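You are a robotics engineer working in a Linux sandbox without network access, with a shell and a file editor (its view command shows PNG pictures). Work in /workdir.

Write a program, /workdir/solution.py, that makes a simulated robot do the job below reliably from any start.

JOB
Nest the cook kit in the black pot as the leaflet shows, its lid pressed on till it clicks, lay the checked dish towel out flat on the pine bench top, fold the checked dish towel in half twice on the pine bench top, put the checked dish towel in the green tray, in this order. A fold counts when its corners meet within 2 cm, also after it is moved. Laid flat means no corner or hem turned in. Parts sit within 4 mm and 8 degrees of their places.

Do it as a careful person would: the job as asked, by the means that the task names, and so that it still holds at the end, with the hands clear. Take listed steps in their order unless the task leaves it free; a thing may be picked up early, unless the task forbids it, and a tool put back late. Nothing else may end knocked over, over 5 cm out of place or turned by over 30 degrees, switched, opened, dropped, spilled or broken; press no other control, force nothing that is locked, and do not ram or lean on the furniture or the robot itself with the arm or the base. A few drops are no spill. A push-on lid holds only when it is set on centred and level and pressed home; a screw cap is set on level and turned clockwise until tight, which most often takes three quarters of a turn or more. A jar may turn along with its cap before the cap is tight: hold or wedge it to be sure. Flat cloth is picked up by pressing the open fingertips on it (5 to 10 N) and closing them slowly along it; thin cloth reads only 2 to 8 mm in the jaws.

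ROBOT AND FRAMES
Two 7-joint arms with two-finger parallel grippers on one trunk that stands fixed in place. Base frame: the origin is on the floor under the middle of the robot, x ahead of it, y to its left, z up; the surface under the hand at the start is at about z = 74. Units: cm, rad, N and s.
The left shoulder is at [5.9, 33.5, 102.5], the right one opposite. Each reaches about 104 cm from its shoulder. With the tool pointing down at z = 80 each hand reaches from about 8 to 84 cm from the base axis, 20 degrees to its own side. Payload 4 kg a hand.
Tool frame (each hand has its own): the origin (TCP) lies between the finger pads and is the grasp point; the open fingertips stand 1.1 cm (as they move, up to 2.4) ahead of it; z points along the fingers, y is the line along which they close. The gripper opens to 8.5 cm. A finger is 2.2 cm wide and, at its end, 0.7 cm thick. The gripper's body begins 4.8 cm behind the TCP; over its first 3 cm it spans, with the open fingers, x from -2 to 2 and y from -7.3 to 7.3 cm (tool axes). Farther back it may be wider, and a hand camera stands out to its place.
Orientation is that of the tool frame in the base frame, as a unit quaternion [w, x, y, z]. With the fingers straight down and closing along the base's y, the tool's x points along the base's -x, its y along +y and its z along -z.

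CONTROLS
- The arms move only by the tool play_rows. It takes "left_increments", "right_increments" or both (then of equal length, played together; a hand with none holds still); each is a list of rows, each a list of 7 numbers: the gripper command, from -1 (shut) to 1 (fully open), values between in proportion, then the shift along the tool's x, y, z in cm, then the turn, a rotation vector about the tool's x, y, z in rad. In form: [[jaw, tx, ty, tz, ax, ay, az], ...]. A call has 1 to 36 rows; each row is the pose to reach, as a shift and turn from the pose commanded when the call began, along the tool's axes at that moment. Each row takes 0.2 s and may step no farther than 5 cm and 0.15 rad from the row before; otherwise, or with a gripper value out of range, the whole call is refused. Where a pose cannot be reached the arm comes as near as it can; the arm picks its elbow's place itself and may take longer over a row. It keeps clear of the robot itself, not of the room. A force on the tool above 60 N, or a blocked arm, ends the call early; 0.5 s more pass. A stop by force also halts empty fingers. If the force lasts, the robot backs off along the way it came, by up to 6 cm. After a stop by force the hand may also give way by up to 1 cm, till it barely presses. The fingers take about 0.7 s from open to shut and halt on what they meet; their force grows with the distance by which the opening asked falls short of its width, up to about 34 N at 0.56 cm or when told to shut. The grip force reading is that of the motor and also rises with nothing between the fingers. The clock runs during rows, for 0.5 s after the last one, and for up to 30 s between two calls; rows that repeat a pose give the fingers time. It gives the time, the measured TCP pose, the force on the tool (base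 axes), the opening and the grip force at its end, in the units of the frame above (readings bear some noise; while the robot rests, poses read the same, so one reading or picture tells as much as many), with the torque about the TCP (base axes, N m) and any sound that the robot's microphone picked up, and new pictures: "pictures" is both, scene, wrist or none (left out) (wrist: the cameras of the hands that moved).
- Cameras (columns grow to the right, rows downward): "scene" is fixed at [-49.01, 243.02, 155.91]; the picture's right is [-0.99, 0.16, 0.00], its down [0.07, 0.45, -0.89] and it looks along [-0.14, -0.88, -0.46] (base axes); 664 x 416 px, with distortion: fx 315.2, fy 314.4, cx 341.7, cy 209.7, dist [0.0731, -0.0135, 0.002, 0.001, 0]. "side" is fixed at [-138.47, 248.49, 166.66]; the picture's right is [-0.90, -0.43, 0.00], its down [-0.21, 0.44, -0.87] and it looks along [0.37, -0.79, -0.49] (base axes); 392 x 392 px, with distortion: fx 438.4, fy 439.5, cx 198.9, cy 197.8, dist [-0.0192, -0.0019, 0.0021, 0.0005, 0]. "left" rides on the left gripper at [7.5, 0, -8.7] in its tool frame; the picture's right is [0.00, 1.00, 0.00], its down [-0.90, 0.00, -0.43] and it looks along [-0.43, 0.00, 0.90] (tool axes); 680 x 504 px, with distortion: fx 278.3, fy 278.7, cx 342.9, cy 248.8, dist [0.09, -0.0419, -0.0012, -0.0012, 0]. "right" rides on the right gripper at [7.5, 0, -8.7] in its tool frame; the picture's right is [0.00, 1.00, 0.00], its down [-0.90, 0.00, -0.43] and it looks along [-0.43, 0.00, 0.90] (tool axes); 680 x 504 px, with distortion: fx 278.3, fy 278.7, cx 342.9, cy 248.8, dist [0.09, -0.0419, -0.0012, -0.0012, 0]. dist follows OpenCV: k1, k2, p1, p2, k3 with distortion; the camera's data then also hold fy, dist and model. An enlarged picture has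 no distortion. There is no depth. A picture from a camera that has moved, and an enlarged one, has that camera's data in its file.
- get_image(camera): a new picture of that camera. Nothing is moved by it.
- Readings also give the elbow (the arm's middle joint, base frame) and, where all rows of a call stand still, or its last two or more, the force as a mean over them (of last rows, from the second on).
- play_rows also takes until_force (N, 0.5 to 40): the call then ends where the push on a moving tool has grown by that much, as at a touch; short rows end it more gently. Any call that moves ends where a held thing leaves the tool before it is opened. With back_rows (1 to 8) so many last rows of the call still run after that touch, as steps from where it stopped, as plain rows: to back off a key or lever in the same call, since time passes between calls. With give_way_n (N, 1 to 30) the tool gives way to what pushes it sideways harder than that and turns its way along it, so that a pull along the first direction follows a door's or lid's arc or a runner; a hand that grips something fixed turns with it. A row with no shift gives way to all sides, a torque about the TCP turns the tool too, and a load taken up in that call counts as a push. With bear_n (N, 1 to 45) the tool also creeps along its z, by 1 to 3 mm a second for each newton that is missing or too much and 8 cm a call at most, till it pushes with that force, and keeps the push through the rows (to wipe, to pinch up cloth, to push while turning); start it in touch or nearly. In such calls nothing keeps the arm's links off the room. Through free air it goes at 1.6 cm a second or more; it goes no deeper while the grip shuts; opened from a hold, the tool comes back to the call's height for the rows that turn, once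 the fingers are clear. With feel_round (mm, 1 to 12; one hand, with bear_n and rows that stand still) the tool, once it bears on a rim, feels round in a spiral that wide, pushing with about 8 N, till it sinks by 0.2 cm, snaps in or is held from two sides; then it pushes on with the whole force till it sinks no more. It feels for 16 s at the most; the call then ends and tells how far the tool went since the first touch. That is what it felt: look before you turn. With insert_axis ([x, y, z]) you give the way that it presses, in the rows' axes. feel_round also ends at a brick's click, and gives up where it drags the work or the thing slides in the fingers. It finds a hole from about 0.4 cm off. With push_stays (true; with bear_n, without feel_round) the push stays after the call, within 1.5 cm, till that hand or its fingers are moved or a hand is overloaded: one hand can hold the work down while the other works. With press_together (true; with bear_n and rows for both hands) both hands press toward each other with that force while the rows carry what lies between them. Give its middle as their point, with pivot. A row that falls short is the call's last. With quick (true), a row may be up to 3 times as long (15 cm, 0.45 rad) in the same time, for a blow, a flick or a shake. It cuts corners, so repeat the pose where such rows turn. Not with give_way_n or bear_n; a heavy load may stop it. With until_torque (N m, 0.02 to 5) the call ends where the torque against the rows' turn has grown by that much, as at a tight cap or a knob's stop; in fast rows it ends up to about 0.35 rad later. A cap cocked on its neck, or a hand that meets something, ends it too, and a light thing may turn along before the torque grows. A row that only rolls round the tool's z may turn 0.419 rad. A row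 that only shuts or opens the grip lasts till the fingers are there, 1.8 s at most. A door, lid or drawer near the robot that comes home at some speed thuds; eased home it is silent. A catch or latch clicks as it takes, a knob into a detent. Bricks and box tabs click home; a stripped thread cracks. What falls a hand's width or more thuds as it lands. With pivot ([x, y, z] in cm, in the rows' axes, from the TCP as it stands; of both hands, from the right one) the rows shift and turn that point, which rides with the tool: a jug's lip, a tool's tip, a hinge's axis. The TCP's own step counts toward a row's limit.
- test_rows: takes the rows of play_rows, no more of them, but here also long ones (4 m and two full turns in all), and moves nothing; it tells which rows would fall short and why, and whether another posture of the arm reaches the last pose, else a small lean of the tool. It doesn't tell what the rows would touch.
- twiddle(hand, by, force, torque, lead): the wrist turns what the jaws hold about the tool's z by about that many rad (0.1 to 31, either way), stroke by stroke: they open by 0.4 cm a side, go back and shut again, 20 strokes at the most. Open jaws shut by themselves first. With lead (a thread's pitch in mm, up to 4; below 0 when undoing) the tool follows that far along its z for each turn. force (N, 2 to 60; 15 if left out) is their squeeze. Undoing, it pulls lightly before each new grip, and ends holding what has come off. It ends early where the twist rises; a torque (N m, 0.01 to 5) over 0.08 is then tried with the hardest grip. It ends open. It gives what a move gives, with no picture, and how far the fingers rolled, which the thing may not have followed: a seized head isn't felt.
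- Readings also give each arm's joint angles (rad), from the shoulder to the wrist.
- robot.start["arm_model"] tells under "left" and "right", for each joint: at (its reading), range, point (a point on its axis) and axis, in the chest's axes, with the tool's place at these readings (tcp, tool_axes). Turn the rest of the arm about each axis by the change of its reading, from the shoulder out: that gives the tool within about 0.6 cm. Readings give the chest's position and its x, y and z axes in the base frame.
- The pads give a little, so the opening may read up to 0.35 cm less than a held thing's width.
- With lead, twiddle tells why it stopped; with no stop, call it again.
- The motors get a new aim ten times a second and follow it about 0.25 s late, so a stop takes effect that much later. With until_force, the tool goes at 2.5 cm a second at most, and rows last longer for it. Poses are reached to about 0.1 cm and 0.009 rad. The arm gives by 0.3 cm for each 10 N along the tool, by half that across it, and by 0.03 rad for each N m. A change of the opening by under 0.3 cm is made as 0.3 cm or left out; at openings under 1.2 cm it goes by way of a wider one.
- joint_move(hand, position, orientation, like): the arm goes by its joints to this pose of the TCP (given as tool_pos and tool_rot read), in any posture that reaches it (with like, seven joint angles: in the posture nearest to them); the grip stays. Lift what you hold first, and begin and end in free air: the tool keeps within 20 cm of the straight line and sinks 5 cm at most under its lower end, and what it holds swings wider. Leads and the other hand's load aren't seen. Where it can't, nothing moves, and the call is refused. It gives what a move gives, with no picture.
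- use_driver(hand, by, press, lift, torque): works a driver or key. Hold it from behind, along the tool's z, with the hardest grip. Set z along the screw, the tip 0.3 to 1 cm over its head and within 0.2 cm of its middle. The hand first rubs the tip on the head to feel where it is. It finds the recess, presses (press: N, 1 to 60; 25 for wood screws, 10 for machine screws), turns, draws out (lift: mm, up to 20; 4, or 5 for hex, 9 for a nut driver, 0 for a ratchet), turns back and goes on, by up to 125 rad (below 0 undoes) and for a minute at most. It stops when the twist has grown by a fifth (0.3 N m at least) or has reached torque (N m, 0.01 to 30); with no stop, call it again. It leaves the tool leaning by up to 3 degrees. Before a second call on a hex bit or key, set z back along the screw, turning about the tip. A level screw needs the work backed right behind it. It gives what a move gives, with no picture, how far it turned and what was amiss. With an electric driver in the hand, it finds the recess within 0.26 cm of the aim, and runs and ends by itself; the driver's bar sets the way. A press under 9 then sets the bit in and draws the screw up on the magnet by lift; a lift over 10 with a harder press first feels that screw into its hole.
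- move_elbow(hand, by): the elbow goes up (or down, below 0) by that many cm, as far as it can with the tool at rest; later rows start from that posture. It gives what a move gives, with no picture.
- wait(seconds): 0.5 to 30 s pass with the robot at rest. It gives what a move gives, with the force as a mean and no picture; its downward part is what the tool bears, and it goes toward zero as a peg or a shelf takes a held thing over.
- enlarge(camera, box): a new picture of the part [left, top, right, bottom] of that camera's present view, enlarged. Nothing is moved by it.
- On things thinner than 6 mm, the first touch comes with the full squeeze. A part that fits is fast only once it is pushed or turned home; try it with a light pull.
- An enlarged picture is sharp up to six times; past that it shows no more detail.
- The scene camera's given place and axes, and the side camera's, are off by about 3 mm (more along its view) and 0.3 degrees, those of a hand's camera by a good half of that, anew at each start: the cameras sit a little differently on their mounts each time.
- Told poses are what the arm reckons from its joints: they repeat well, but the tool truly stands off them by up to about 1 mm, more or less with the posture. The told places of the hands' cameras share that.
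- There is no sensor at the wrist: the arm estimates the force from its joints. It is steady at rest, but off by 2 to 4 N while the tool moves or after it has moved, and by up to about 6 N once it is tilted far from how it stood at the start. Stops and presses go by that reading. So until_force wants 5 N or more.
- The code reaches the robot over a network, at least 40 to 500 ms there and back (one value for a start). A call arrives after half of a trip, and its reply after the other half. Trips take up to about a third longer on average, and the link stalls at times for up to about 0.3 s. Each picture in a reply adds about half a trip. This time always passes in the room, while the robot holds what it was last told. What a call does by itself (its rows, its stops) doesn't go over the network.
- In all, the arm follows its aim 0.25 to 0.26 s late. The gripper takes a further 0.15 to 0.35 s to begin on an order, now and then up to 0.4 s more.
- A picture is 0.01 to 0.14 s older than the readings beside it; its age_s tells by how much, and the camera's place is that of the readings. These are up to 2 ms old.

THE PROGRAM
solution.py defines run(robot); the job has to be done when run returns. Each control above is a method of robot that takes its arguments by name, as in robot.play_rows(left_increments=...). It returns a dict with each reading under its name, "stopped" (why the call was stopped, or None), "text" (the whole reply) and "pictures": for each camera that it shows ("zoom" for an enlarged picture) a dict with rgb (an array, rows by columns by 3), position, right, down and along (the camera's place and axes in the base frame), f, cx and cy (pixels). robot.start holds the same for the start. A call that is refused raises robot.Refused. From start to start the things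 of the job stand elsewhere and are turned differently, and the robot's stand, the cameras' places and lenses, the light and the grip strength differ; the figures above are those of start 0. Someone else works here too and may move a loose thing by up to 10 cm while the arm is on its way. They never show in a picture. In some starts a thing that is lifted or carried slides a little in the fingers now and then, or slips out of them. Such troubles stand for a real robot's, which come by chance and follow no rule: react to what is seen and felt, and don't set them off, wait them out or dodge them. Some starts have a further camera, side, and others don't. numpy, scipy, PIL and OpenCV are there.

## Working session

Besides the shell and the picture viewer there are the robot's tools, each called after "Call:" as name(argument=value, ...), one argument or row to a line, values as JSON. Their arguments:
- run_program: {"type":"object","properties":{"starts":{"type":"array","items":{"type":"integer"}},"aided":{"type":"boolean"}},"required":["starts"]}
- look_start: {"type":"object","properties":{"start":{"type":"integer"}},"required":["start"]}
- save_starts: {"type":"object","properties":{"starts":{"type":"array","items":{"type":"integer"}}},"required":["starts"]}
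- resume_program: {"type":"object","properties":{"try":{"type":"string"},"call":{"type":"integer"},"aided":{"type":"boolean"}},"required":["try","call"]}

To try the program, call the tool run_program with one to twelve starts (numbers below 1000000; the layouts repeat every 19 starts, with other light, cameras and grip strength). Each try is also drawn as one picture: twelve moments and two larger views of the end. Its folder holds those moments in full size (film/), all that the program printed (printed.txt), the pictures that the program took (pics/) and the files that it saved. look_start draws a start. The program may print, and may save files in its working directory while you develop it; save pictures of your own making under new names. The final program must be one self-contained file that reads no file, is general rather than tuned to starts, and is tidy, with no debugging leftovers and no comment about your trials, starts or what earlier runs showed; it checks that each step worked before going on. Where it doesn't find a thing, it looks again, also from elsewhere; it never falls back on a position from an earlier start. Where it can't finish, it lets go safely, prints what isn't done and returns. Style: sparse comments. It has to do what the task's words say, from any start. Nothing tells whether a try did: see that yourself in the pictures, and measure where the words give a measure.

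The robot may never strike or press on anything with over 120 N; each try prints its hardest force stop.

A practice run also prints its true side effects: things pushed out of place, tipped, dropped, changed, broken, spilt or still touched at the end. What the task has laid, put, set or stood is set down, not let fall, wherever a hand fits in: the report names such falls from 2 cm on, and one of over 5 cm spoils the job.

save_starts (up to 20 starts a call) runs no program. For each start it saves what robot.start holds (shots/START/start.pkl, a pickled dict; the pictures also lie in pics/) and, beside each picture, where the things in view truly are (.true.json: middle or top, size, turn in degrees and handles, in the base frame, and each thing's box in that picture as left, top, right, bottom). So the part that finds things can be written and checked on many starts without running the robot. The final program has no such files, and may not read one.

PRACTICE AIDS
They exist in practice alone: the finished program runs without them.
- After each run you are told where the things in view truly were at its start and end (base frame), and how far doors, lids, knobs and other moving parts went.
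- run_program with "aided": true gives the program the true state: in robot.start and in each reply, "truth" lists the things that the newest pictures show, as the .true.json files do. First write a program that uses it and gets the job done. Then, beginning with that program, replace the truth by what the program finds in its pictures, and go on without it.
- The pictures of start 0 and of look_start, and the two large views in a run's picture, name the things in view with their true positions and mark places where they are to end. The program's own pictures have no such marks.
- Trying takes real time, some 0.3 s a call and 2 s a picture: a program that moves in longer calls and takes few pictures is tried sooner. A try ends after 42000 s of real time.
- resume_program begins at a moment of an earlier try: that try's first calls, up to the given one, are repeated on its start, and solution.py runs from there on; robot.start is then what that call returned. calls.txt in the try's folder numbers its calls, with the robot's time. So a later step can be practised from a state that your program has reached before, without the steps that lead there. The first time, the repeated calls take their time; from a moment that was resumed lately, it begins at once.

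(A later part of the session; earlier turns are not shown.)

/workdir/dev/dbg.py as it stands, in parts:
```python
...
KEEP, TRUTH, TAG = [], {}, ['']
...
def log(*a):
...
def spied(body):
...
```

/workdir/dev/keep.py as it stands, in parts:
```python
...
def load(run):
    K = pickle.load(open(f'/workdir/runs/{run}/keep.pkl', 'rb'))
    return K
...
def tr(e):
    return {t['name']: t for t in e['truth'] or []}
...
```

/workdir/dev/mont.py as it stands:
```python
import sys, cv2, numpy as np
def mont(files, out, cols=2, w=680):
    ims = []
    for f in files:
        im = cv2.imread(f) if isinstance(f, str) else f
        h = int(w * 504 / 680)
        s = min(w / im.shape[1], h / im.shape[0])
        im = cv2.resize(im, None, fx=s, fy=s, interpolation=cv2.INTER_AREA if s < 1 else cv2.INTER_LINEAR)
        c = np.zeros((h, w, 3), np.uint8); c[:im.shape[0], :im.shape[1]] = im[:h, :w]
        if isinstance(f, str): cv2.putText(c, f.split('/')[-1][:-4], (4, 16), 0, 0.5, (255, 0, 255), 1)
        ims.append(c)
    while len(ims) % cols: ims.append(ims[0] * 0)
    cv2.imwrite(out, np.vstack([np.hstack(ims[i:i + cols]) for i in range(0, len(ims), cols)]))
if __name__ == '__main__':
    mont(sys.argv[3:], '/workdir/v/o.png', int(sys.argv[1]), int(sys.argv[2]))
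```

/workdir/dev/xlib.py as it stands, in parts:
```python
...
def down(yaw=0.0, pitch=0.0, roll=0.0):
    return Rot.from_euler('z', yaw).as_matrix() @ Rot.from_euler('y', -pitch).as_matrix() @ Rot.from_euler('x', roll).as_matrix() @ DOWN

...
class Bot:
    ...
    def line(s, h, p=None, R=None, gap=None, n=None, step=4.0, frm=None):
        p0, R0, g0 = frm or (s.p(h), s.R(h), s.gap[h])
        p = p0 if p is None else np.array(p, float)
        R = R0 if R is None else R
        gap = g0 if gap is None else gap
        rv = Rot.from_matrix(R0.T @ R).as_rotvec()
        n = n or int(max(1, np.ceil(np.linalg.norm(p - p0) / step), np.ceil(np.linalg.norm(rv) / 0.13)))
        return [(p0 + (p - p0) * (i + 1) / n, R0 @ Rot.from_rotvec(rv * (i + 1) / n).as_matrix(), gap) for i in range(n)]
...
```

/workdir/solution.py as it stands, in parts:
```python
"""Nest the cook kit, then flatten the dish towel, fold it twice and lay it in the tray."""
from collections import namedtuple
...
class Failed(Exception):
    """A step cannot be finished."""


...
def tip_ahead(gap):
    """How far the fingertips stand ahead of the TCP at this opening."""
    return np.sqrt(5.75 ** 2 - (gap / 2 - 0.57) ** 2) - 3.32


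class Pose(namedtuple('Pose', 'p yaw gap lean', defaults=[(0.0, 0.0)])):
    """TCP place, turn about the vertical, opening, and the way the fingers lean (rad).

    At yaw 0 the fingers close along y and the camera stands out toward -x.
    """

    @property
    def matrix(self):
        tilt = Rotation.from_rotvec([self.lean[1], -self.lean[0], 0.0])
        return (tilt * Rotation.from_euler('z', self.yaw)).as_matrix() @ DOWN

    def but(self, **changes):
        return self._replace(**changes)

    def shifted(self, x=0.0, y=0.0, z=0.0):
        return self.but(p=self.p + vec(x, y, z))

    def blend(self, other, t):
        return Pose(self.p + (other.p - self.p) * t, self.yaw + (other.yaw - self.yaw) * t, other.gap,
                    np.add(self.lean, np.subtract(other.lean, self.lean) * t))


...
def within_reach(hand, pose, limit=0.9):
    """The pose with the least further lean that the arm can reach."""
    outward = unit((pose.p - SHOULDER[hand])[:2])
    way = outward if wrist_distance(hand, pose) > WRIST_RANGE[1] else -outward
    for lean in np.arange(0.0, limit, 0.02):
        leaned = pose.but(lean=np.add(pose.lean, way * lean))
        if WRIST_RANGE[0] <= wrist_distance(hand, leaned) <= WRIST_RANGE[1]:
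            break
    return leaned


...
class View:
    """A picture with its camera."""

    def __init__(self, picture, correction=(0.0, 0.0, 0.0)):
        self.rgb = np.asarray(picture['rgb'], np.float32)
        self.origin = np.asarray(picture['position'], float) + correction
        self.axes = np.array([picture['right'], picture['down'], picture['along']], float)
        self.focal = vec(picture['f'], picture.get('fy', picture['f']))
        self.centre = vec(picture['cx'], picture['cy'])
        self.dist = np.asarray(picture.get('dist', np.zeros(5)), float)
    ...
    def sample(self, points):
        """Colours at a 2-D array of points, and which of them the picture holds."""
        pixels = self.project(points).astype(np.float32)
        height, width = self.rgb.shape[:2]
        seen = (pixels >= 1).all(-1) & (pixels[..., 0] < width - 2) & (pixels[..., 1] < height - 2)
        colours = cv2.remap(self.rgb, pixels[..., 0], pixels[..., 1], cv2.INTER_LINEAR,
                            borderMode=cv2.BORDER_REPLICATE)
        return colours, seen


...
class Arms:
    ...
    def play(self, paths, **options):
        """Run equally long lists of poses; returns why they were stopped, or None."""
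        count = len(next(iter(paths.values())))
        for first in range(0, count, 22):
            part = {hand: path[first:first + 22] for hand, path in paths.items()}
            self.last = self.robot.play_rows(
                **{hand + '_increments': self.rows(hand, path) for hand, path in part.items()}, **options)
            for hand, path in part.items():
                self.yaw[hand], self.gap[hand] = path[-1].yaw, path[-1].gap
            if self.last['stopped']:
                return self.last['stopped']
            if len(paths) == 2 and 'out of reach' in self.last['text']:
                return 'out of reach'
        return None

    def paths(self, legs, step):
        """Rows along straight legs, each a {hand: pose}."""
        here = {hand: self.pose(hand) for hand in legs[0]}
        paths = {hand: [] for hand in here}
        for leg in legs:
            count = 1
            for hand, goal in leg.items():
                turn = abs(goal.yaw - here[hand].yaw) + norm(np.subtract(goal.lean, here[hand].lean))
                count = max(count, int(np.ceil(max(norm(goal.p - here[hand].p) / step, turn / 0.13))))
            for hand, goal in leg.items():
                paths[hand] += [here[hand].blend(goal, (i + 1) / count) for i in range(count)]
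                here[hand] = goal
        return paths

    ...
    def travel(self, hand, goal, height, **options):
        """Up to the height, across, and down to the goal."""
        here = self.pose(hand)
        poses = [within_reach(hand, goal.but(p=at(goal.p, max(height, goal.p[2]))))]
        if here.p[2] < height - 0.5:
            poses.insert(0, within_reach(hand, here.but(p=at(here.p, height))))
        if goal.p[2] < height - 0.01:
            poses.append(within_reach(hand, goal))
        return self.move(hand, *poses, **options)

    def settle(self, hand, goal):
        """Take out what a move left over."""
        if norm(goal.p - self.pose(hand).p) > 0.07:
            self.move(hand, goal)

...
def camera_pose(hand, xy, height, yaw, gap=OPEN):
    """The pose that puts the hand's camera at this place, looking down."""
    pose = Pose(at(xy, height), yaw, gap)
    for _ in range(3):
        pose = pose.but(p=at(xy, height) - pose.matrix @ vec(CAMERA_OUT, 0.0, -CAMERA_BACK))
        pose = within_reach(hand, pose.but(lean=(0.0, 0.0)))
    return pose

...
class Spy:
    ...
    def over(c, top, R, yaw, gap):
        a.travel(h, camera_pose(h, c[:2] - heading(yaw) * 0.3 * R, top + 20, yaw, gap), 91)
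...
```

```bash
cd /workdir; cat src/b_see.py; echo ------; cat dev/dbg.py; echo ------; cat dev/keep.py; echo ------; cat dev/t.py
```

```text
class Grid:
    """A square-celled map of a level patch; rows run along x, columns along y."""

    def __init__(self, low, high, cell):
        self.low, self.cell = np.asarray(low, float), cell
        self.shape = tuple(np.ceil((np.asarray(high) - self.low) / cell).astype(int))
        self.xy = self.place(np.moveaxis(np.indices(self.shape), 0, -1))

    def place(self, index):
        return self.low + np.asarray(index) * self.cell

    def index(self, xy):
        return (np.asarray(xy)[..., :2] - self.low) / self.cell

    def points(self, z):
        return np.dstack([self.xy, np.full(self.shape, z)])

    def read(self, layer, xy):
        index = np.moveaxis(self.index(xy), -1, 0)
        flat = ndimage.map_coordinates(layer.astype(np.float32), index.reshape(2, -1), order=1)
        return flat.reshape(index.shape[1:])

    def disc(self, outer, inner=-1.0):
        """Offsets of a kernel's cells, and weights that average over a ring."""
        reach = int(np.ceil(outer / self.cell)) + 1
        offsets = np.moveaxis(np.mgrid[-reach:reach + 1, -reach:reach + 1], 0, -1) * self.cell
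        radius = np.linalg.norm(offsets, axis=-1)
        weight = np.clip(np.minimum(outer - radius, radius - inner) / self.cell + 0.5, 0, 1)
        return offsets, (weight / weight.sum()).astype(np.float32)

    def ring_mean(self, layer, outer, inner=-1.0):
        return correlate(layer, self.disc(outer, inner)[1])


def correlate(layer, kernel):
    return cv2.filter2D(layer.astype(np.float32), -1, kernel.astype(np.float32), borderType=cv2.BORDER_CONSTANT)


def blur(layer, sigma):
    return cv2.GaussianBlur(layer.astype(np.float32), (0, 0), sigma)


def ramp(value, low, high):
    return np.clip((value - low) / (high - low), 0, 1)


def log_colour(colours):
    return np.log(colours + 14.0)


def edge_field(colours, seen, soft=0.035):
    """Edge direction as a doubled angle, of length near 1 on a clear edge."""
    smooth = blur(log_colour(colours), 0.8)
    dx, dy = np.gradient(smooth, axis=(0, 1))
    xx, yy, xy = (blur((a * b).mean(-1), 0.8) for a, b in ((dx, dx), (dy, dy), (dx, dy)))
    scale = seen / (xx + yy + soft ** 2)
    return (xx - yy) * scale, 2 * xy * scale


def circle_evidence(grid, colours, seen, radius):
    """For each cell, how much of a circle round it lies on edges that run along it."""
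    cosine, sine = edge_field(colours, seen)
    offsets, weight = grid.disc(radius + 0.1, radius - 0.1)
    angle = 2 * np.arctan2(offsets[..., 1], offsets[..., 0])
    return correlate(cosine, weight * np.cos(angle)) + correlate(sine, weight * np.sin(angle))


def fit_circle(view, centre, z, radius, reach=0.5, spread=0.0):
    """Centre, radius and support (0 to 1) of the level circle that best fits the edges."""
    angles = np.linspace(0, 2 * np.pi, 120, endpoint=False)
    spokes = heading(angles).T
    cell = 0.02
    for span in (reach, 0.12):
        radii = radius + np.arange(-1, 1, cell / (1.5 * span + spread + 0.4)) * (1.5 * span + spread + 0.4)
        ring = centre + spokes[:, None] * radii[None, :, None]
        colours, seen = view.sample(np.dstack([ring, np.full(ring.shape[:2], z)]))
        slope = ndimage.gaussian_filter(log_colour(colours), (0.7, 0.05 / cell, 0), order=(0, 1, 0),
                                        mode=('wrap', 'nearest', 'nearest')) / cell
        strength = np.sqrt((slope ** 2).mean(-1)) * seen
        strength /= strength + 1.2
        steps = np.linspace(-span, span, 25)
        shifts = np.stack(np.meshgrid(steps, steps), -1).reshape(-1, 2)
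        best = (-1.0, None, None)
        for size in radius + np.arange(-spread, spread + 1e-6, 0.01):
            where = (size + shifts @ spokes.T - radii[0]) / cell
            values = ndimage.map_coordinates(strength, [np.broadcast_to(np.arange(120), where.shape), where], order=1)
            scores = values.mean(1)
            if scores.max() > best[0]:
                best = (scores.max(), centre + shifts[scores.argmax()], size)
        support, centre, size = best
    return centre, size, support
------

# ================================================================ development hooks
import pickle, traceback, os, time as _time
KEEP, TRUTH, TAG = [], {}, ['']

class Spy:
    def __init__(s, robot):
        s._r = robot; s.Refused = robot.Refused; s.start = robot.start; s.now = dict(robot.start); s._note(robot.start); s.n = 0
    def _note(s, r):
        for t in r.get('truth') or []: TRUTH[t['name']] = t
        if 'left_tool_pos' in r: s.now = {k: v for k, v in r.items() if k not in ('pictures', 'truth', 'arm_model')}
        if r.get('pictures'):
            pics = {k: dict(p, rgb=cv2.imencode('.png', np.ascontiguousarray(p['rgb']))[1]) for k, p in r['pictures'].items() if k not in ('scene', 'side')}
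            KEEP.append({'pictures': pics, 'truth': r.get('truth'), 'last': s.now, 'tag': TAG[0]})
        for x in (r.get('text') or '').split('\n'):
            if 'out of reach' in x or 'heard' in x or ('stopped' in x and 'force on the tool changed' not in x): log('   !!', x[:170])
        return r
    def __getattr__(s, name):
        f = getattr(s._r, name)
        def call(**kw):
            s.n += name != 'test_rows'
            return s._note(f(**kw)) if name != 'test_rows' else f(**kw)
        return call

SPY, LOG = [None], []
def log(*a):
    s = SPY[0]
    def f(v):
        if isinstance(v, (np.ndarray, list, tuple)):
            try: return str(np.round(np.array(v, float), 2).tolist())
            except Exception: return str(v)
        return f'{v:.2f}' if isinstance(v, (float, np.floating)) else str(v)
    LOG.append((f"[{s.n} {s.now.get('time', 0):.0f}s p{len(KEEP) - 1}] " if s else '') + ' '.join(f(v) for v in a))

def spied(body):
    def run(robot):
        SPY[0] = Spy.__new__(Spy); SPY[0].n = 0; SPY[0].now = {}; SPY[0].__init__(robot)
        try:
            body(SPY[0])
        except Exception:
            log(traceback.format_exc()); print(traceback.format_exc()[-300:])
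        finally:
            pickle.dump(KEEP, open('keep.pkl', 'wb')); open('log.txt', 'w').write('\n'.join(LOG) + '\n')
    return run
------
import pickle, cv2, numpy as np, sys
sys.path.insert(0, '/workdir/dev')
from mont import mont
def load(run):
    K = pickle.load(open(f'/workdir/runs/{run}/keep.pkl', 'rb'))
    return K
def pic(e, cam=None):
    p = e['pictures'][cam or next(iter(e['pictures']))]
    return dict(p, rgb=cv2.imdecode(p['rgb'], 1)) if p['rgb'].ndim < 3 else p
def tr(e):
    return {t['name']: t for t in e['truth'] or []}
def bgr(p, text=None):
    im = np.ascontiguousarray(np.clip(p['rgb'] if isinstance(p, dict) else p, 0, 255).astype(np.uint8)[..., ::-1])
    if text: cv2.putText(im, text, (4, 18), 0, 0.6, (255, 0, 255), 2)
    return im
def show(ims, cols=4, w=480):
    mont(ims, '/workdir/v/o.png', cols, w)
------

PLAN = [('windscreen ring', 5.6, 4.65, 1.65, 5.4, 6.9, 6.4, 0.3),
        ('brass dish', 2.0, 3.85, 0.45, 4.6, 6.1, 5.7, 0.3),
        ('purple can stove', 4.5, 2.9, 0.55, 6.2, 4.4, 4.8, 0.5),
        ('orange flame cover', 3.6, 3.25, 1.3, 3.0, 0.0, 1.4, 3.0),
        ('white fuel measure', 1.6, 1.4, 1.0, 4.2, 2.4, 2.8, 5.2),
        ('billy lid', 2.8, 5.2, 1.2, 4.0, 0.0, 2.2, 7.1)]

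def body(robot):
    a = Arms(robot); h = 'left'
    T = lambda n: np.array(TRUTH[n]['centre'])
    def look(tag, hand=h):
        TAG[0] = tag; return a.look(hand)
    def over(c, top, R, yaw, gap):
        a.travel(h, camera_pose(h, c[:2] - heading(yaw) * 0.3 * R, top + 20, yaw, gap), 91)
    def rel(name, tag):
        log(' ', tag, T(name) - a.pose(h).p, TRUTH[name]['tilt'], 'gap', a.width(h), a.squeeze(h))
    a.both({'left': camera_pose('left', (37, 22), 122, 0.0), 'right': camera_pose('right', (38, -36), 126, 0.0)})
    look('overview'); look('bench', 'right')
    pot = T('black billy pot')
    for yaw in (np.pi, 0.0):
        over(pot, 82.7, 5, yaw, OPEN); look('pot')
    for name, H, R, depth, g0, g1, gn, seat in PLAN:
        c = T(name); pot = T('black billy pot'); top = c[2] + H / 2
        yaw = wrap(angle_of(pot - c), 0.6, np.pi) if norm((pot - c)[:2]) < 15 else 0.0
        if norm((c - SHOULDER[h])[:2]) < 25: yaw = angle_of(c - SHOULDER[h])
        for k in range(3):
            over(c, top, R, yaw, g0); look('top ' + name)
            if norm(T(name) - c) < 0.5: break
            log('MOVED', name, c, T(name)); c = T(name); top = c[2] + H / 2
        grip = within_reach(h, Pose(at(c, top - depth + tip_ahead(gn)), yaw, g0))
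        a.move(h, grip.but(p=at(c, 86.5)), grip.shifted(z=depth + 1.2))
        look('near ' + name)
        if norm(T(name) - c) > 0.5: log('MOVED LATE', name, c, T(name)); return
        log(name, c, 'yaw', yaw, 'lean', grip.lean, a.move(h, grip, step=0.5, until_force=6))
        a.jaws([h], [g1] * 2); look('gripped ' + name); rel(name, 'gripped')
        grip = grip.but(gap=g1); up = grip.shifted(z=83.9 - (top - H))
        for k in range(2):
            if not a.move(h, up, step=2.5): break
        look('lifted ' + name); rel(name, 'lifted')
        a.travel(h, camera_pose(h, pot[:2] - heading(yaw) * 1.5, 102.7, yaw, g1).but(lean=grip.lean), 91, step=3); look('potview ' + name)
        if norm(T('black billy pot') - pot) > 0.5: log('POT MOVED', pot, T('black billy pot'))
        pot = T('black billy pot')
        up = up.but(p=at(pot, up.p[2])); a.move(h, up.shifted(z=2), up, step=3); look('held ' + name); rel(name, 'over')
        down_ = up.shifted(z=74.9 + seat - 83.9)
        st = a.move(h, down_.shifted(z=-0.6), step=0.5, until_force=5); log('  down', a.pose(h).p[2] - down_.p[2], bool(st))
        if 'lid' in name:
            for f in (22, 32, 44):
                a.jaws([h], [0] * 10, bear_n=f); log('  press', f)
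                if 'snap' in a.last['text']: break
        a.jaws([h], [a.width(h) + (0.6 if g0 > g1 else -1.0)] * 2)
        a.move(h, a.pose(h).but(p=at(pot, 90)))
        over(pot, 82.7, 5, yaw, OPEN); look('placed ' + name); log('  placed', T(name) - T('black billy pot'), TRUTH[name]['tilt'], 'pot', T('black billy pot') - pot)

run = spied(body)
```

```bash
cd /workdir; cat dev/xlib.py; ls runs; cat shots/0/pics/*left*.true.json | head -120
```

```text
import numpy as np, cv2, pickle, time
from scipy.spatial.transform import Rotation as Rot

DOWN = np.diag([-1.0, 1.0, -1.0])
HANDS = ('left', 'right')
A = lambda *v: np.array(v, float)

def down(yaw=0.0, pitch=0.0, roll=0.0):
    return Rot.from_euler('z', yaw).as_matrix() @ Rot.from_euler('y', -pitch).as_matrix() @ Rot.from_euler('x', roll).as_matrix() @ DOWN

def quat_mat(q):
    return Rot.from_quat([q[1], q[2], q[3], q[0]]).as_matrix()

def tip_ahead(gap):
    return 1.1 + np.sqrt(5.75 ** 2 - (gap / 2 - 0.57) ** 2) - 4.42

class Bot:
    def __init__(s, robot):
        s.r = robot
        s.keep = []
        s.last = robot.start if 'left_tool_pos' in robot.start else robot.wait(seconds=0.5)
        s.truth = {}
        s.note(robot.start)
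        s.gap = {h: (0.0 if s.last[h + '_grip_force'] > 10 else s.last[h + '_finger_gap']) for h in HANDS}
    def note(s, r):
        for t in r.get('truth') or []:
            s.truth[t['name']] = t
        if r.get('pictures'):
            s.keep.append({'pictures': r['pictures'], 'truth': r.get('truth'), 'last': {k: v for k, v in s.last.items() if k not in ('pictures', 'truth')}})
        return r
    def save(s):
        pickle.dump(s.keep, open('keep.pkl', 'wb'))
    def p(s, h): return np.array(s.last[h + '_tool_pos'], float)
    def R(s, h): return quat_mat(s.last[h + '_tool_rot'])
    def F(s, h): return np.array(s.last[h + '_force'], float)
    def rows(s, h, poses):
        p0, R0 = s.p(h), s.R(h)
        return [[float(np.clip(g / 4.25 - 1, -1, 1)), *map(float, R0.T @ (p - p0)), *map(float, Rot.from_matrix(R0.T @ R).as_rotvec())] for p, R, g in poses]
    def play(s, paths, **kw):
        n = len(next(iter(paths.values())))
        for i in range(0, n, 36):
            k = dict(kw)
            if i + 36 < n: k.pop('pictures', None)
            s.last = s.r.play_rows(**{h + '_increments': s.rows(h, P[i:i + 36]) for h, P in paths.items()}, **k)
            s.note(s.last)
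            for x in s.last['text'].split('\n'):
                if 'out of reach' in x or 'short' in x: print('!!', s.last['time'], x)
            for h, P in paths.items(): s.gap[h] = P[i:i + 36][-1][2]
            if s.last['stopped']: break
        return s.last
    def line(s, h, p=None, R=None, gap=None, n=None, step=4.0, frm=None):
        p0, R0, g0 = frm or (s.p(h), s.R(h), s.gap[h])
        p = p0 if p is None else np.array(p, float)
        R = R0 if R is None else R
        gap = g0 if gap is None else gap
        rv = Rot.from_matrix(R0.T @ R).as_rotvec()
        n = n or int(max(1, np.ceil(np.linalg.norm(p - p0) / step), np.ceil(np.linalg.norm(rv) / 0.13)))
        return [(p0 + (p - p0) * (i + 1) / n, R0 @ Rot.from_rotvec(rv * (i + 1) / n).as_matrix(), gap) for i in range(n)]
    def go(s, h, p=None, R=None, gap=None, step=4.0, **kw):
        return s.play({h: s.line(h, p, R, gap, step=step)}, **kw)
    def go2(s, L, Rr, step=4.0, **kw):
        n = max(len(s.line('left', *L, step=step)), len(s.line('right', *Rr, step=step)))
        return s.play({'left': s.line('left', *L, n=n), 'right': s.line('right', *Rr, n=n)}, **kw)
    def jaws(s, h, gaps, **kw):
        hs = HANDS if h == 'both' else (h,)
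        s.last = s.r.play_rows(**{k + '_increments': [[float(np.clip(g / 4.25 - 1, -1, 1)), 0, 0, 0, 0, 0, 0] for g in gaps] for k in hs}, **kw)
        for k in hs: s.gap[k] = gaps[-1]
        return s.note(s.last)
    def pic(s, cam):
        return s.note(s.r.get_image(camera=cam))['pictures'][cam]
    def zoom(s, cam, box):
        return s.note(s.r.enlarge(camera=cam, box=[int(v) for v in box]))['pictures']['zoom']
    def say(s, h, tag=''):
        l = s.last
        print(tag, 't', l['time'], l[h + '_tool_pos'], 'F', l[h + '_force'], 'gap', l[h + '_finger_gap'], l[h + '_grip_force'], 'stop:', l['stopped'], [x for x in l['text'].split('\n') if not x.startswith(('left', 'right', 'chest', 'time'))])
    def towel(s, tag=''):
        t = s.truth['checked dish towel']
        print(tag, 'towel', t['own_corners'], t['lies_open'], t['top_z'])
        return np.array(t['own_corners'])

def pinch(b, h, xy, yaw, g0=3.5, pictures=None):
    kw = {'pictures': pictures} if pictures else {}
    p = A(xy[0], xy[1], 74 + tip_ahead(g0))
    b.go(h, p + A(0, 0, 9), down(yaw), gap=g0)
    b.go(h, p + A(0, 0, 0.8), down(yaw), step=3)
    b.go(h, p - A(0, 0, 0.6), down(yaw), until_force=5, step=0.5)
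    b.jaws(h, [g0] * 2 + list(np.linspace(g0, 0, 8)) + [0] * 2, bear_n=7, **kw); b.say(h, 'pinch')

def unit(v):
    v = np.array(v, float); return v / np.linalg.norm(v)

def near_yaw(yaw, ref):
    return ref + (yaw - ref + np.pi / 2) % np.pi - np.pi / 2

def yaw_of(R):
    return np.arctan2(-R[0, 1], R[1, 1])

def tilt(R, u, a):
    """Lean the fingers by a toward the horizontal direction u."""
    return Rot.from_rotvec(a * np.cross([0, 0, -1.0], [u[0], u[1], 0])).as_matrix() @ R

def chain(b, h, keys, ns):
    cur = (b.p(h), b.R(h), b.gap[h]); out = []
    for k, n in zip(keys, ns):
        out += b.line(h, *k, n=n, frm=cur); cur = out[-1]
    return out

def pinch2(b, xys, yaws, g0=4.5, Rs=None, **kw):
    Rs = Rs or [down(y) for y in yaws]
    P = [A(xy[0], xy[1], 74 + tip_ahead(g0)) for xy in xys]
    b.go2(*[(p + A(0, 0, 8), R, g0) for p, R in zip(P, Rs)])
    b.go2(*[(p + A(0, 0, 0.3), R, g0) for p, R in zip(P, Rs)], step=3)
    b.jaws('both', [g0] * 8, bear_n=7); b.say('left'); b.say('right')
    b.jaws('both', list(np.linspace(g0, 0, 8)) + [0] * 2, bear_n=7, **kw); b.say('left'); b.say('right')

def turn_to(b, goals, **kw):
    """Move with the yaw unwound the long way where needed: goals[h] = (p, yaw, gap)."""
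    paths = {}
    ys = {}
    for h, (p, yaw, gap) in goals.items():
        y0 = yaw_of(b.R(h)); mid = 2.3 if h == 'left' else -2.3
        ys[h] = mid + (y0 - mid + np.pi) % (2 * np.pi) - np.pi
    n = max(max(int(abs(goals[h][1] - ys[h]) / 0.12) + 1, int(np.linalg.norm(goals[h][0] - b.p(h)) / 4) + 1, 4) for h in goals)
    for h, (p, yaw, gap) in goals.items():
        lean = Rot.from_matrix(b.R(h) @ down(ys[h]).T).as_rotvec()
        paths[h] = [(b.p(h) + (p - b.p(h)) * t, Rot.from_rotvec(lean * (1 - t)).as_matrix() @ down(ys[h] + (yaw - ys[h]) * t), gap) for t in np.arange(1, n + 1) / n]
    for i in range(0, n, 20):
        b.play({h: P[i:i + 20] for h, P in paths.items()}, **(kw if i + 20 >= n else {}))

def squeeze(b, hs, g0, g1, shift, bear, n=7, hold=2, **kw):
    """Close or open under a push; shift[h] is the hand's travel over the stroke."""
    paths = {}
    for h in hs:
        p, R = b.p(h), b.R(h)
        ts = list(np.arange(1, n + 1) / n) + [1] * hold
        paths[h] = [(p + shift[h] * t, R, g0 + (g1 - g0) * t) for t in ts]
    b.play(paths, **({'bear_n': bear} if bear else {}), **kw)

def land(b, goals, g0):
    """goals[h] = (xy, R): open fingertips onto the bench."""
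    P = {h: A(xy[0], xy[1], 74.05) - R[:, 2] * tip_ahead(g0) + A(0, 0, 1.1 * abs(R[2, 0])) for h, (xy, R) in goals.items()}
    for dz, step in ((6, 4), (0.25, 3)):
        n = max(len(b.line(h, P[h] + A(0, 0, dz), goals[h][1], step=step)) for h in goals)
        b.play({h: b.line(h, P[h] + A(0, 0, dz), goals[h][1], g0, n=n) for h in goals})
    b.jaws('both' if len(goals) == 2 else list(goals)[0], [g0] * 6, bear_n=7)

def drag(b, h, xy, d, R, force=3):
    p = A(xy[0], xy[1], 74.2) - R[:, 2] * tip_ahead(0)
    b.go(h, p + A(0, 0, 5), R, 0)
    b.go(h, p + A(0, 0, 0.25), R, 0, step=3)
    b.jaws(h, [0] * 6, bear_n=force); b.say(h, 'bear')
    b.go(h, b.p(h) + A(d[0], d[1], 0), step=0.5, bear_n=force); b.say(h, 'dragged')
    b.go(h, b.p(h) + A(0, 0, 6))

def tighten(b, hs, bear=7):
    for i in range(5):
        print('   grip', b.last['time'], [(b.last[h + '_finger_gap'], b.last[h + '_grip_force']) for h in hs])
        if all(b.last[h + '_grip_force'] > 16 for h in hs): break
        b.jaws('both' if len(hs) == 2 else hs[0], [0] * 2)
002_start0
003_start0
004_start0
004_start10
004_start4
005_start0
006_start0
007_start0
008_start0
009_start0
010_start0
011_start0
012_start0
013_start0
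014_start0
015_start0
016_start0
017_start0
018_start0
019_start0
020_start0
021_start1
021_start10
021_start11
021_start13
021_start14
021_start15
021_start17
021_start18
021_start2
021_start3
021_start5
021_start8
{"time_s": 0.0, "things": [{"name": "windscreen ring", "centre": [52.5, 23.5, 77.7], "size": [9.3, 9.3, 5.6], "yaw": -90.0, "tilt": 0, "foot_top_z": [74.9, 80.5], "box": [332, 160, 417, 251]}, {"name": "brass dish", "centre": [31.0, 20.2, 75.9], "size": [7.7, 7.7, 2.0], "yaw": 76.0, "tilt": 0, "foot_top_z": [74.9, 76.9], "box": [298, -90, 389, 16]}, {"name": "purple can stove", "centre": [41.5, 24.5, 77.2], "size": [5.8, 5.8, 4.5], "yaw": -90.0, "tilt": 0, "foot_top_z": [74.9, 79.4], "box": [357, 59, 418, 129]}, {"name": "orange flame cover", "centre": [41.3, 7.5, 76.7], "size": [6.5, 6.5, 3.6], "yaw": -90.0, "tilt": 0, "foot_top_z": [74.9, 78.5], "box": [182, 52, 257, 130]}, {"name": "white fuel measure", "centre": [42.2, 14.9, 75.7], "size": [2.8, 2.8, 1.6], "yaw": 149.0, "tilt": 0, "foot_top_z": [74.9, 76.5], "box": [280, 89, 309, 121]}, {"name": "billy lid", "centre": [29.2, 8.0, 76.3], "size": [10.4, 10.4, 2.8], "yaw": -14.0, "tilt": 0, "foot_top_z": [74.9, 77.7], "box": [136, -90, 263, 8]}, {"name": "checked dish towel", "centre": [44.8, -21.9, 76.7], "corners": [[40.4, -33.0, 74.5], [46.6, -35.7, 74.7], [49.7, -7.1, 75.3], [44.0, -8.9, 74.2]], "top_z": 82.7, "own_corners": [[47.0, -34.4, 74.1], [41.2, -24.8, 74.1], [51.6, -10.4, 74.1], [45.3, -27.0, 80.6]], "lies_open": 0.15, "box": [-78, 70, 112, 192]}, {"name": "pine bench top", "top": [61.5, -20.5, 74.0], "size": [121.0, 79.0], "yaw": 90.0}, {"name": "camp tray", "top": [40.0, -56.0, 74.4], "size": [28.4, 28.4], "yaw": -93.0}, {"name": "black billy pot", "centre": [52.3, 8.8, 78.8], "size": [10.0, 10.0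, 7.8], "yaw": -90.0, "tilt": 0, "foot_top_z": [74.9, 82.7], "box": [176, 154, 294, 261]}, {"name": "cook kit board", "centre": [42.5, 16.0, 75.0], "size": [28.0, 33.0, 2.1], "yaw": -90.0, "tilt": 0, "foot_top_z": [74.0, 76.1], "box": [133, -88, 457, 249]}, {"name": "cook kit leaflet", "centre": [90.4, -24.8, 87.3], "size": [42.0, 19.3, 26.5], "yaw": -90.0, "tilt": 0, "foot_top_z": [74.0, 100.5], "box": [-72, 353, 223, 583]}]}
```

View /workdir/start0/pics/000_left.png

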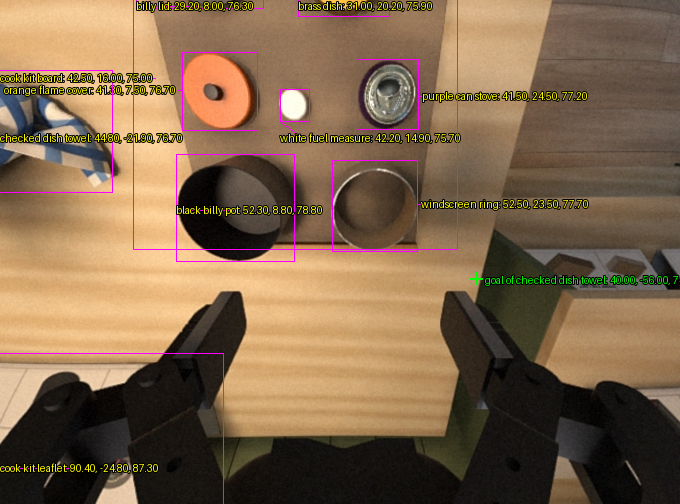

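View /workdir/start0/pics/000_right.png

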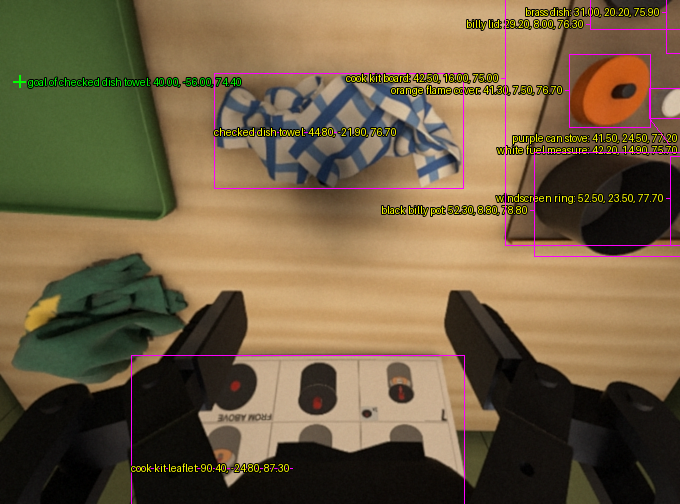

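View /workdir/start0/pics/000_scene.png

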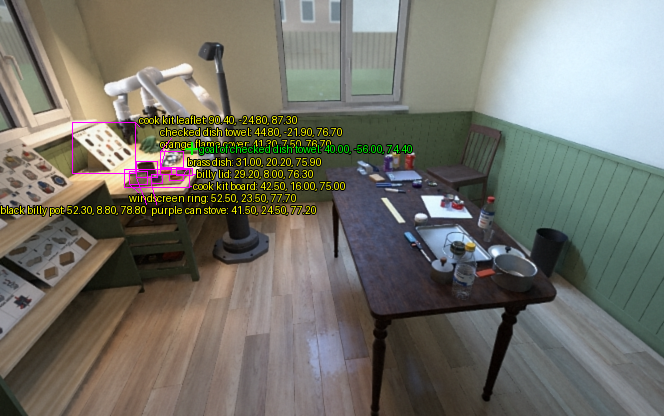

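```bash
cd /workdir; python3 -c "
import sys; sys.path.insert(0,'dev')
from keep import *
K=load('021_start1')
print(K[-1]['last'])
"; grep -h "!!" runs/021_start*/log.txt | sed 's/^[^!]*//' | sort | uniq -c | sort -rn | head -20; cat dev/truth.py; python3 - <<'E'
import json,glob,numpy as np
for s in range(19):
    T={}
    for f in glob.glob(f'/workdir/shots/{s}/pics/*.true.json'):
        for t in json.load(open(f))['things']: T[t['name']]=t
    b=T['pine bench top']['top']; tr=T['camp tray']; bd=T['cook kit board']
    others={k:(v.get('centre'),v.get('size')) for k,v in T.items() if 'shirt' in k or 'leaflet' in k}
    print(s,'bench',b[:2],'tray',tr['top'][:2],tr['yaw'],'board',bd['centre'][:2],others)
E
```

```text
{'stopped': None, 'text': "time: 152.1\nleft_tool_pos: [63.27, 13.83, 93.92]\nleft_tool_rot: [0.0, -0.001, 1.0, -0.002]\nleft_force: [-0.3, -1.9, -0.5]\nleft_moment: [0.29, 0.01, -0.1]\nleft_finger_gap: 8.5\nleft_grip_force: 0.1\nleft_joint angles: [0.021, 0.897, -0.754, 1.002, 0.569, 1.424, 2.498]\nleft_elbow: [38.59, 32.99, 129.12]\nright_tool_pos: [45.54, -35.92, 117.22]\nright_tool_rot: [-0.001, 0.0, 1.0, 0.0]\nright_force: [2.0, 0.9, -0.1]\nright_moment: [-0.05, 0.24, -0.03]\nright_finger_gap: 8.5\nright_grip_force: 0.0\nright_joint angles: [-0.661, 0.3, -0.867, 1.201, 0.23, 1.738, 2.998]\nright_elbow: [15.0, -40.99, 142.79]\nleft joints allow a turn about the tool's z of: [0.698, -6.283]\nchest position: [-0.01, 0.02, 102.47]\nchest axes: [[1.0, 0.0, 0.0], [0.0, 1.0, 0.0], [0.0, 0.0, 1.0]]", 'time': 152.1, 'left_tool_pos': [63.27, 13.83, 93.92], 'left_tool_rot': [0.0, -0.001, 1.0, -0.002], 'left_force': [-0.3, -1.9, -0.5], 'left_moment': [0.29, 0.01, -0.1], 'left_finger_gap': 8.5, 'left_grip_force': 0.1, 'left_joint angles': [0.021, 0.897, -0.754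, 1.002, 0.569, 1.424, 2.498], 'left_elbow': [38.59, 32.99, 129.12], 'right_tool_pos': [45.54, -35.92, 117.22], 'right_tool_rot': [-0.001, 0.0, 1.0, 0.0], 'right_force': [2.0, 0.9, -0.1], 'right_moment': [-0.05, 0.24, -0.03], 'right_finger_gap': 8.5, 'right_grip_force': 0.0, 'right_joint angles': [-0.661, 0.3, -0.867, 1.201, 0.23, 1.738, 2.998], 'right_elbow': [15.0, -40.99, 142.79], "left joints allow a turn about the tool's z of": [0.698, -6.283], 'chest position': [-0.01, 0.02, 102.47], 'chest axes': [[1.0, 0.0, 0.0], [0.0, 1.0, 0.0], [0.0, 0.0, 1.0]]}
      4 !! heard: snap
      2 !! left hand out of reach, approached as far as the arm can: row 6 (row 6: joint 6, 7 at its end (1 is at the shoulder); short by 0.8 cm and 0.122 rad)
      2 !! left hand out of reach, approached as far as the arm can: row 6 (row 6: joint 6, 7 at its end (1 is at the shoulder); short by 0.3 cm and 0.07 rad)
      1 !! left hand out of reach, approached as far as the arm can: row 6 (row 6: joint 6, 7 at its end (1 is at the shoulder); short by 0.9 cm and 0.14 rad)
      1 !! left hand out of reach, approached as far as the arm can: row 6 (row 6: joint 6, 7 at its end (1 is at the shoulder); short by 0.8 cm and 0.14 rad)
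import json, glob, numpy as np
def truth(s):
    th = {}
    for f in glob.glob(f'/workdir/shots/{s}/pics/*.true.json'):
        for t in json.load(open(f))['things']: th[t['name']] = t
    return th
0 bench [61.5, -20.5] tray [40.0, -56.0] -93.0 board [42.5, 16.0] {'cook kit leaflet': ([90.4, -24.8, 87.3], [42.0, 19.3, 26.5])}
1 bench [66.5, -15.5] tray [47.2, -41.7] -77.0 board [47.5, 21.0] {}
2 bench [71.5, -10.5] tray [49.7, -48.4] -88.0 board [52.5, 26.0] {}
3 bench [61.5, -5.5] tray [41.5, -42.3] -98.0 board [42.5, 31.0] {}
4 bench [66.5, -20.5] tray [48.4, -55.3] -91.0 board [47.5, 16.0] {}
5 bench [61.5, -15.5] tray [41.6, -48.5] -73.0 board [42.5, 21.0] {'cook kit leaflet': ([88.2, -20.6, 87.3], [42.0, 19.3, 26.5])}
6 bench [61.5, -20.5] tray [43.7, -54.5] -82.0 board [42.5, 16.0] {}
7 bench [66.5, -20.5] tray [46.7, -57.7] -91.0 board [47.5, 16.0] {}
8 bench [61.5, -5.5] tray [41.8, -34.6] -89.0 board [42.5, 31.0] {}
9 bench [61.5, -15.5] tray [43.2, -50.5] -96.0 board [42.5, 21.0] {}
10 bench [71.5, -20.5] tray [52.7, -47.8] -100.0 board [52.5, 16.0] {}
11 bench [61.5, -15.5] tray [40.3, -44.9] -87.0 board [42.5, 21.0] {'cook kit leaflet': ([88.2, -16.5, 87.3], [42.0, 19.3, 26.5])}
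12 bench [66.5, -10.5] tray [45.4, -42.5] -94.0 board [47.5, 26.0] {}
13 bench [61.5, -15.5] tray [40.3, -46.8] -95.0 board [42.5, 21.0] {}
14 bench [61.5, -15.5] tray [42.7, -43.9] -104.0 board [42.5, 21.0] {'cook kit leaflet': ([85.5, -15.3, 87.3], [42.0, 19.3, 26.5])}
15 bench [61.5, -20.5] tray [42.0, -48.1] -80.0 board [42.5, 16.0] {'cook kit leaflet': ([90.2, -28.8, 87.3], [42.0, 19.3, 26.5])}
16 bench [61.5, -15.5] tray [43.0, -43.5] -80.0 board [42.5, 21.0] {}
17 bench [66.5, -10.5] tray [44.6, -40.5] -91.0 board [47.5, 26.0] {}
18 bench [61.5, -10.5] tray [42.2, -45.6] -85.0 board [42.5, 26.0] {}
```

```bash
cd /workdir; cp src/a_core.py dev/a_core_old.py; cat > src/a_core.py <<'E'
"""Nest the cook kit, then flatten the dish towel, fold it twice and lay it in the tray."""
from collections import namedtuple

import cv2
import numpy as np
from scipy import ndimage, optimize
from scipy.spatial.transform import Rotation

BENCH = 74.0
HANDS = ('left', 'right')
SIDE = {'left': 1.0, 'right': -1.0}
SHOULDER = {hand: np.array([5.9, 33.5 * SIDE[hand], 102.5]) for hand in HANDS}
WRIST_LENGTH = 31.0
WRIST_RANGE = (25.4, 72.6)
CAMERA_OUT, CAMERA_BACK = 7.5, 8.7
OPEN = 8.5
DOWN = np.diag([-1.0, 1.0, -1.0])


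class Failed(Exception):
    """A step cannot be finished."""


# ---------------------------------------------------------------- geometry

def vec(*values):
    return np.array(values, float)


def at(xy, z):
    return vec(xy[0], xy[1], z)


def norm(v):
    return float(np.linalg.norm(v))


def unit(v):
    return np.asarray(v, float) / max(norm(v), 1e-9)


def heading(angle):
    return vec(np.cos(angle), np.sin(angle))


def angle_of(v):
    return float(np.arctan2(v[1], v[0]))


def across(v):
    return vec(-v[1], v[0])


def wrap(angle, near=0.0, period=2 * np.pi):
    return near + (angle - near + period / 2) % period - period / 2


def tip_ahead(gap):
    """How far the fingertips stand ahead of the TCP at this opening."""
    return np.sqrt(5.75 ** 2 - (gap / 2 - 0.57) ** 2) - 3.32


class Pose(namedtuple('Pose', 'p yaw gap lean', defaults=[(0.0, 0.0)])):
    """TCP place, turn about the vertical, opening, and the way the fingers lean (rad).

    At yaw 0 the fingers close along y and the camera stands out toward -x.
    """

    @property
    def matrix(self):
        tilt = Rotation.from_rotvec([self.lean[1], -self.lean[0], 0.0])
        return (tilt * Rotation.from_euler('z', self.yaw)).as_matrix() @ DOWN

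    def but(self, **changes):
        return self._replace(**changes)

    def shifted(self, x=0.0, y=0.0, z=0.0):
        return self.but(p=self.p + vec(x, y, z))

    def blend(self, other, t):
        return Pose(self.p + (other.p - self.p) * t, self.yaw + (other.yaw - self.yaw) * t, other.gap,
                    np.add(self.lean, np.subtract(other.lean, self.lean) * t))


def easy_yaw(hand, xy):
    """The yaw in the middle of the wrist's range: the camera points away from the shoulder."""
    return angle_of(np.subtract(xy[:2], SHOULDER[hand][:2])) + np.pi * SIDE[hand]


def unwound(hand, pose):
    return pose.but(yaw=wrap(pose.yaw, easy_yaw(hand, pose.p)))


def twist(hand, xy, yaw):
    return abs(wrap(yaw - easy_yaw(hand, xy)))


def wrist_distance(hand, pose):
    return norm(pose.p - pose.matrix[:, 2] * WRIST_LENGTH - SHOULDER[hand])


def within_reach(hand, pose, limit=0.9):
    """The pose with the least further lean that the arm can reach."""
    outward = unit((pose.p - SHOULDER[hand])[:2])
    way = outward if wrist_distance(hand, pose) > WRIST_RANGE[1] else -outward
    for lean in np.arange(0.0, limit, 0.02):
        leaned = pose.but(lean=np.add(pose.lean, way * lean))
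        if WRIST_RANGE[0] <= wrist_distance(hand, leaned) <= WRIST_RANGE[1]:
            break
    return leaned


def camera_pose(hand, xy, height, yaw, gap=OPEN):
    """The pose that puts the hand's camera at this place, looking down."""
    pose = Pose(at(xy, height), yaw, gap)
    for _ in range(3):
        pose = pose.but(p=at(xy, height) - pose.matrix @ vec(CAMERA_OUT, 0.0, -CAMERA_BACK))
        pose = within_reach(hand, pose.but(lean=(0.0, 0.0)))
    return pose


# ---------------------------------------------------------------- pictures

class View:
    """A picture with its camera."""

    def __init__(self, picture, correction=(0.0, 0.0, 0.0)):
        self.rgb = np.asarray(picture['rgb'], np.float32)
        self.origin = np.asarray(picture['position'], float) + correction
        self.axes = np.array([picture['right'], picture['down'], picture['along']], float)
        self.focal = vec(picture['f'], picture.get('fy', picture['f']))
        self.centre = vec(picture['cx'], picture['cy'])
        self.dist = np.asarray(picture.get('dist', np.zeros(5)), float)

    def project(self, points):
        local = (np.asarray(points, float) - self.origin) @ self.axes.T
        depth = np.maximum(local[..., 2], 1e-3)
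        x, y = local[..., 0] / depth, local[..., 1] / depth
        r2 = x * x + y * y
        k1, k2, p1, p2, k3 = self.dist
        radial = 1 + r2 * (k1 + r2 * (k2 + r2 * k3))
        u = x * radial + 2 * p1 * x * y + p2 * (r2 + 2 * x * x)
        v = y * radial + p1 * (r2 + 2 * y * y) + 2 * p2 * x * y
        pixels = np.stack([u, v], -1) * self.focal + self.centre
        pixels[r2 > 2.2] = -1e4
        return pixels

    def sample(self, points):
        """Colours at a 2-D array of points, and which of them the picture holds."""
        pixels = self.project(points).astype(np.float32)
        height, width = self.rgb.shape[:2]
        seen = (pixels >= 1).all(-1) & (pixels[..., 0] < width - 2) & (pixels[..., 1] < height - 2)
        colours = cv2.remap(self.rgb, pixels[..., 0], pixels[..., 1], cv2.INTER_LINEAR,
                            borderMode=cv2.BORDER_REPLICATE)
        return colours, seen

    def past_fingers(self, points):
        """Which of the points lie in the part of the picture that the fingers leave free."""
        return self.project(points)[..., 1] < self.centre[1] + 0.13 * self.focal[1]


# ---------------------------------------------------------------- the arms

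class Arms:
    def __init__(self, robot):
        self.robot = robot
        self.last = robot.start
        self.gap = {hand: OPEN for hand in HANDS}
        self.mount = {hand: np.zeros(3) for hand in HANDS}
        self.sounds = []

    def note(self, reply):
        self.last = reply
        self.sounds += [line for line in reply['text'].splitlines() if line.startswith('heard')]
        return reply['stopped']

    def matrix(self, hand):
        w, x, y, z = self.last[hand + '_tool_rot']
        return Rotation.from_quat([x, y, z, w]).as_matrix()

    def pose(self, hand):
        matrix = self.matrix(hand)
        lean = unit(matrix[:2, 2]) * np.arccos(np.clip(-matrix[2, 2], -1, 1))
        upright = Rotation.from_rotvec([-lean[1], lean[0], 0.0]).as_matrix() @ matrix
        yaw = np.arctan2(-upright[0, 1], upright[1, 1])
        return unwound(hand, Pose(vec(*self.last[hand + '_tool_pos']), yaw, self.gap[hand], lean))

    def width(self, hand):
        return self.last[hand + '_finger_gap']

    def squeeze(self, hand):
        return self.last[hand + '_grip_force']

    def force(self, hand):
        return vec(*self.last[hand + '_force'])

    def rows(self, hand, poses):
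        p, matrix = self.pose(hand).p, self.matrix(hand)
        return [[float(np.clip(2 * pose.gap / OPEN - 1, -1, 1)), *map(float, matrix.T @ (pose.p - p)),
                 *map(float, Rotation.from_matrix(matrix.T @ pose.matrix).as_rotvec())] for pose in poses]

    def paths(self, legs, step, turn_step=0.13):
        """Rows along straight legs, each a {hand: pose}."""
        here = {hand: self.pose(hand) for hand in legs[0]}
        paths = {hand: [] for hand in here}
        for leg in legs:
            leg = {hand: unwound(hand, goal) for hand, goal in leg.items()}
            count = 1
            for hand, goal in leg.items():
                turn = abs(goal.yaw - here[hand].yaw) + norm(np.subtract(goal.lean, here[hand].lean))
                count = max(count, int(np.ceil(max(norm(goal.p - here[hand].p) / step, turn / turn_step))))
            for hand, goal in leg.items():
                paths[hand] += [here[hand].blend(goal, (i + 1) / count) for i in range(count)]
                here[hand] = goal
        return paths

    def play(self, paths, **options):
        """Run equally long lists of poses; returns why they were stopped, or None."""
        while any(paths.values()):
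            lead_in = self.paths([{hand: path[0] for hand, path in paths.items()}], 4.9, 0.148)
            paths = {hand: lead_in[hand] + path[1:] for hand, path in paths.items()}
            part = {hand: path[:21] for hand, path in paths.items()}
            paths = {hand: path[21:] for hand, path in paths.items()}
            stopped = self.note(self.robot.play_rows(
                **{hand + '_increments': self.rows(hand, path) for hand, path in part.items()}, **options))
            self.gap.update({hand: path[-1].gap for hand, path in part.items()})
            if stopped:
                return stopped
            if 'out of reach' in self.last['text'] and any(
                    norm(self.pose(hand).p - path[-1].p) > 1.5 for hand, path in part.items()):
                return 'out of reach'
        return None

    def both(self, *legs, step=4.0, **options):
        return self.play(self.paths(legs, step), **options)

    def move(self, hand, *poses, step=4.0, **options):
        return self.both(*[{hand: pose} for pose in poses], step=step, **options)

    def jaws(self, hands, gaps, **options):
        rows = [[float(np.clip(2 * gap / OPEN - 1, -1, 1))] + [0.0] * 6 for gap in gaps]
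        self.gap.update({hand: gaps[-1] for hand in hands})
        return self.note(self.robot.play_rows(**{hand + '_increments': rows for hand in hands}, **options))

    def travel(self, hand, goal, height, **options):
        """Up to the height, across, and down to the goal."""
        here = self.pose(hand)
        poses = [within_reach(hand, goal.but(p=at(goal.p, max(height, goal.p[2]))))]
        if here.p[2] < height - 0.5:
            poses.insert(0, within_reach(hand, here.but(p=at(here.p, height))))
        if goal.p[2] < height - 0.01:
            poses.append(within_reach(hand, goal))
        return self.move(hand, *poses, **options)

    def settle(self, hand, goal):
        """Take out what a move left over."""
        if norm(goal.p - self.pose(hand).p) > 0.07:
            self.move(hand, goal)

    def pause(self, seconds):
        self.note(self.robot.wait(seconds=seconds))

    def square_up(self, hand, pose):
        """Go to a pose in free air by the joints, with the elbow up and the wrist unwound."""
        pose = unwound(hand, pose)
        easy = easy_yaw(hand, pose.p)
        like = [-SIDE[hand] * wrap(easy - np.pi), 0.4, 0.0, 1.5, 0.0, 1.3, SIDE[hand] * (easy - pose.yaw)]
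        x, y, z, w = map(float, Rotation.from_matrix(pose.matrix).as_quat())
        self.note(self.robot.joint_move(hand=hand, position=pose.p.tolist(), orientation=[w, x, y, z],
                                        like=[float(angle) for angle in like]))

    def look(self, hand, box=None):
        if box is None:
            picture = self.robot.get_image(camera=hand)['pictures'][hand]
        else:
            picture = self.robot.enlarge(camera=hand, box=[int(v) for v in box])['pictures']['zoom']
        return View(picture, self.matrix(hand) @ self.mount[hand])
E
cat > dev/t.py <<'E'

def body(robot):
    a = Arms(robot)
    def look(tag, hand):
        TAG[0] = tag; return a.look(hand)
    log('start', a.last['left_joint angles'], a.last['right_joint angles'])
    for h, xy in (('left', (56, 24)), ('right', (56, -36))):
        try:
            a.square_up(h, camera_pose(h, xy, 126, np.pi))
        except robot.Refused as e:
            log('REFUSED', e)
        log(h, a.last[h + '_joint angles'], a.last[h + '_elbow'], a.pose(h).p, a.pose(h).yaw, a.last['stopped'])
    look('overview', 'left'); look('bench', 'right')
    pot = np.array(TRUTH['black billy pot']['centre'])
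    a.move('left', camera_pose('left', pot[:2] + vec(-2, 8), 118, np.pi)); look('overview2', 'left')
    t = TRUTH['camp tray']; c = np.array(t['top'][:2]); yaw = wrap(np.radians(t['yaw']), 0, np.pi / 2)
    h = 'right'
    a.move(h, camera_pose(h, c + vec(6, 0), 118, np.pi)); look('tray', h)
    rim = c + across(heading(yaw)) * 14.35
    g = Pose(at(rim, 77 - 1.6 + tip_ahead(2)), yaw + np.pi, 3.0)
    a.travel(h, g, 92); look('rim', h)
    a.jaws([h], [0] * 3); log('grip', a.width(h), a.squeeze(h), a.force(h))
    st = a.move(h, g.but(gap=0).shifted(y=-8), step=1.0, until_force=15); log('slide', st, a.pose(h).p - g.p, a.force(h))
    a.jaws([h], [3] * 2)
    a.travel(h, camera_pose(h, c + vec(6, 0), 118, np.pi), 92); look('tray', h); log(t, TRUTH['camp tray'])

run = spied(body)
E
cat src/a_core.py src/b_see.py dev/dbg.py dev/t.py > solution.py
```

```text
(no output)
```

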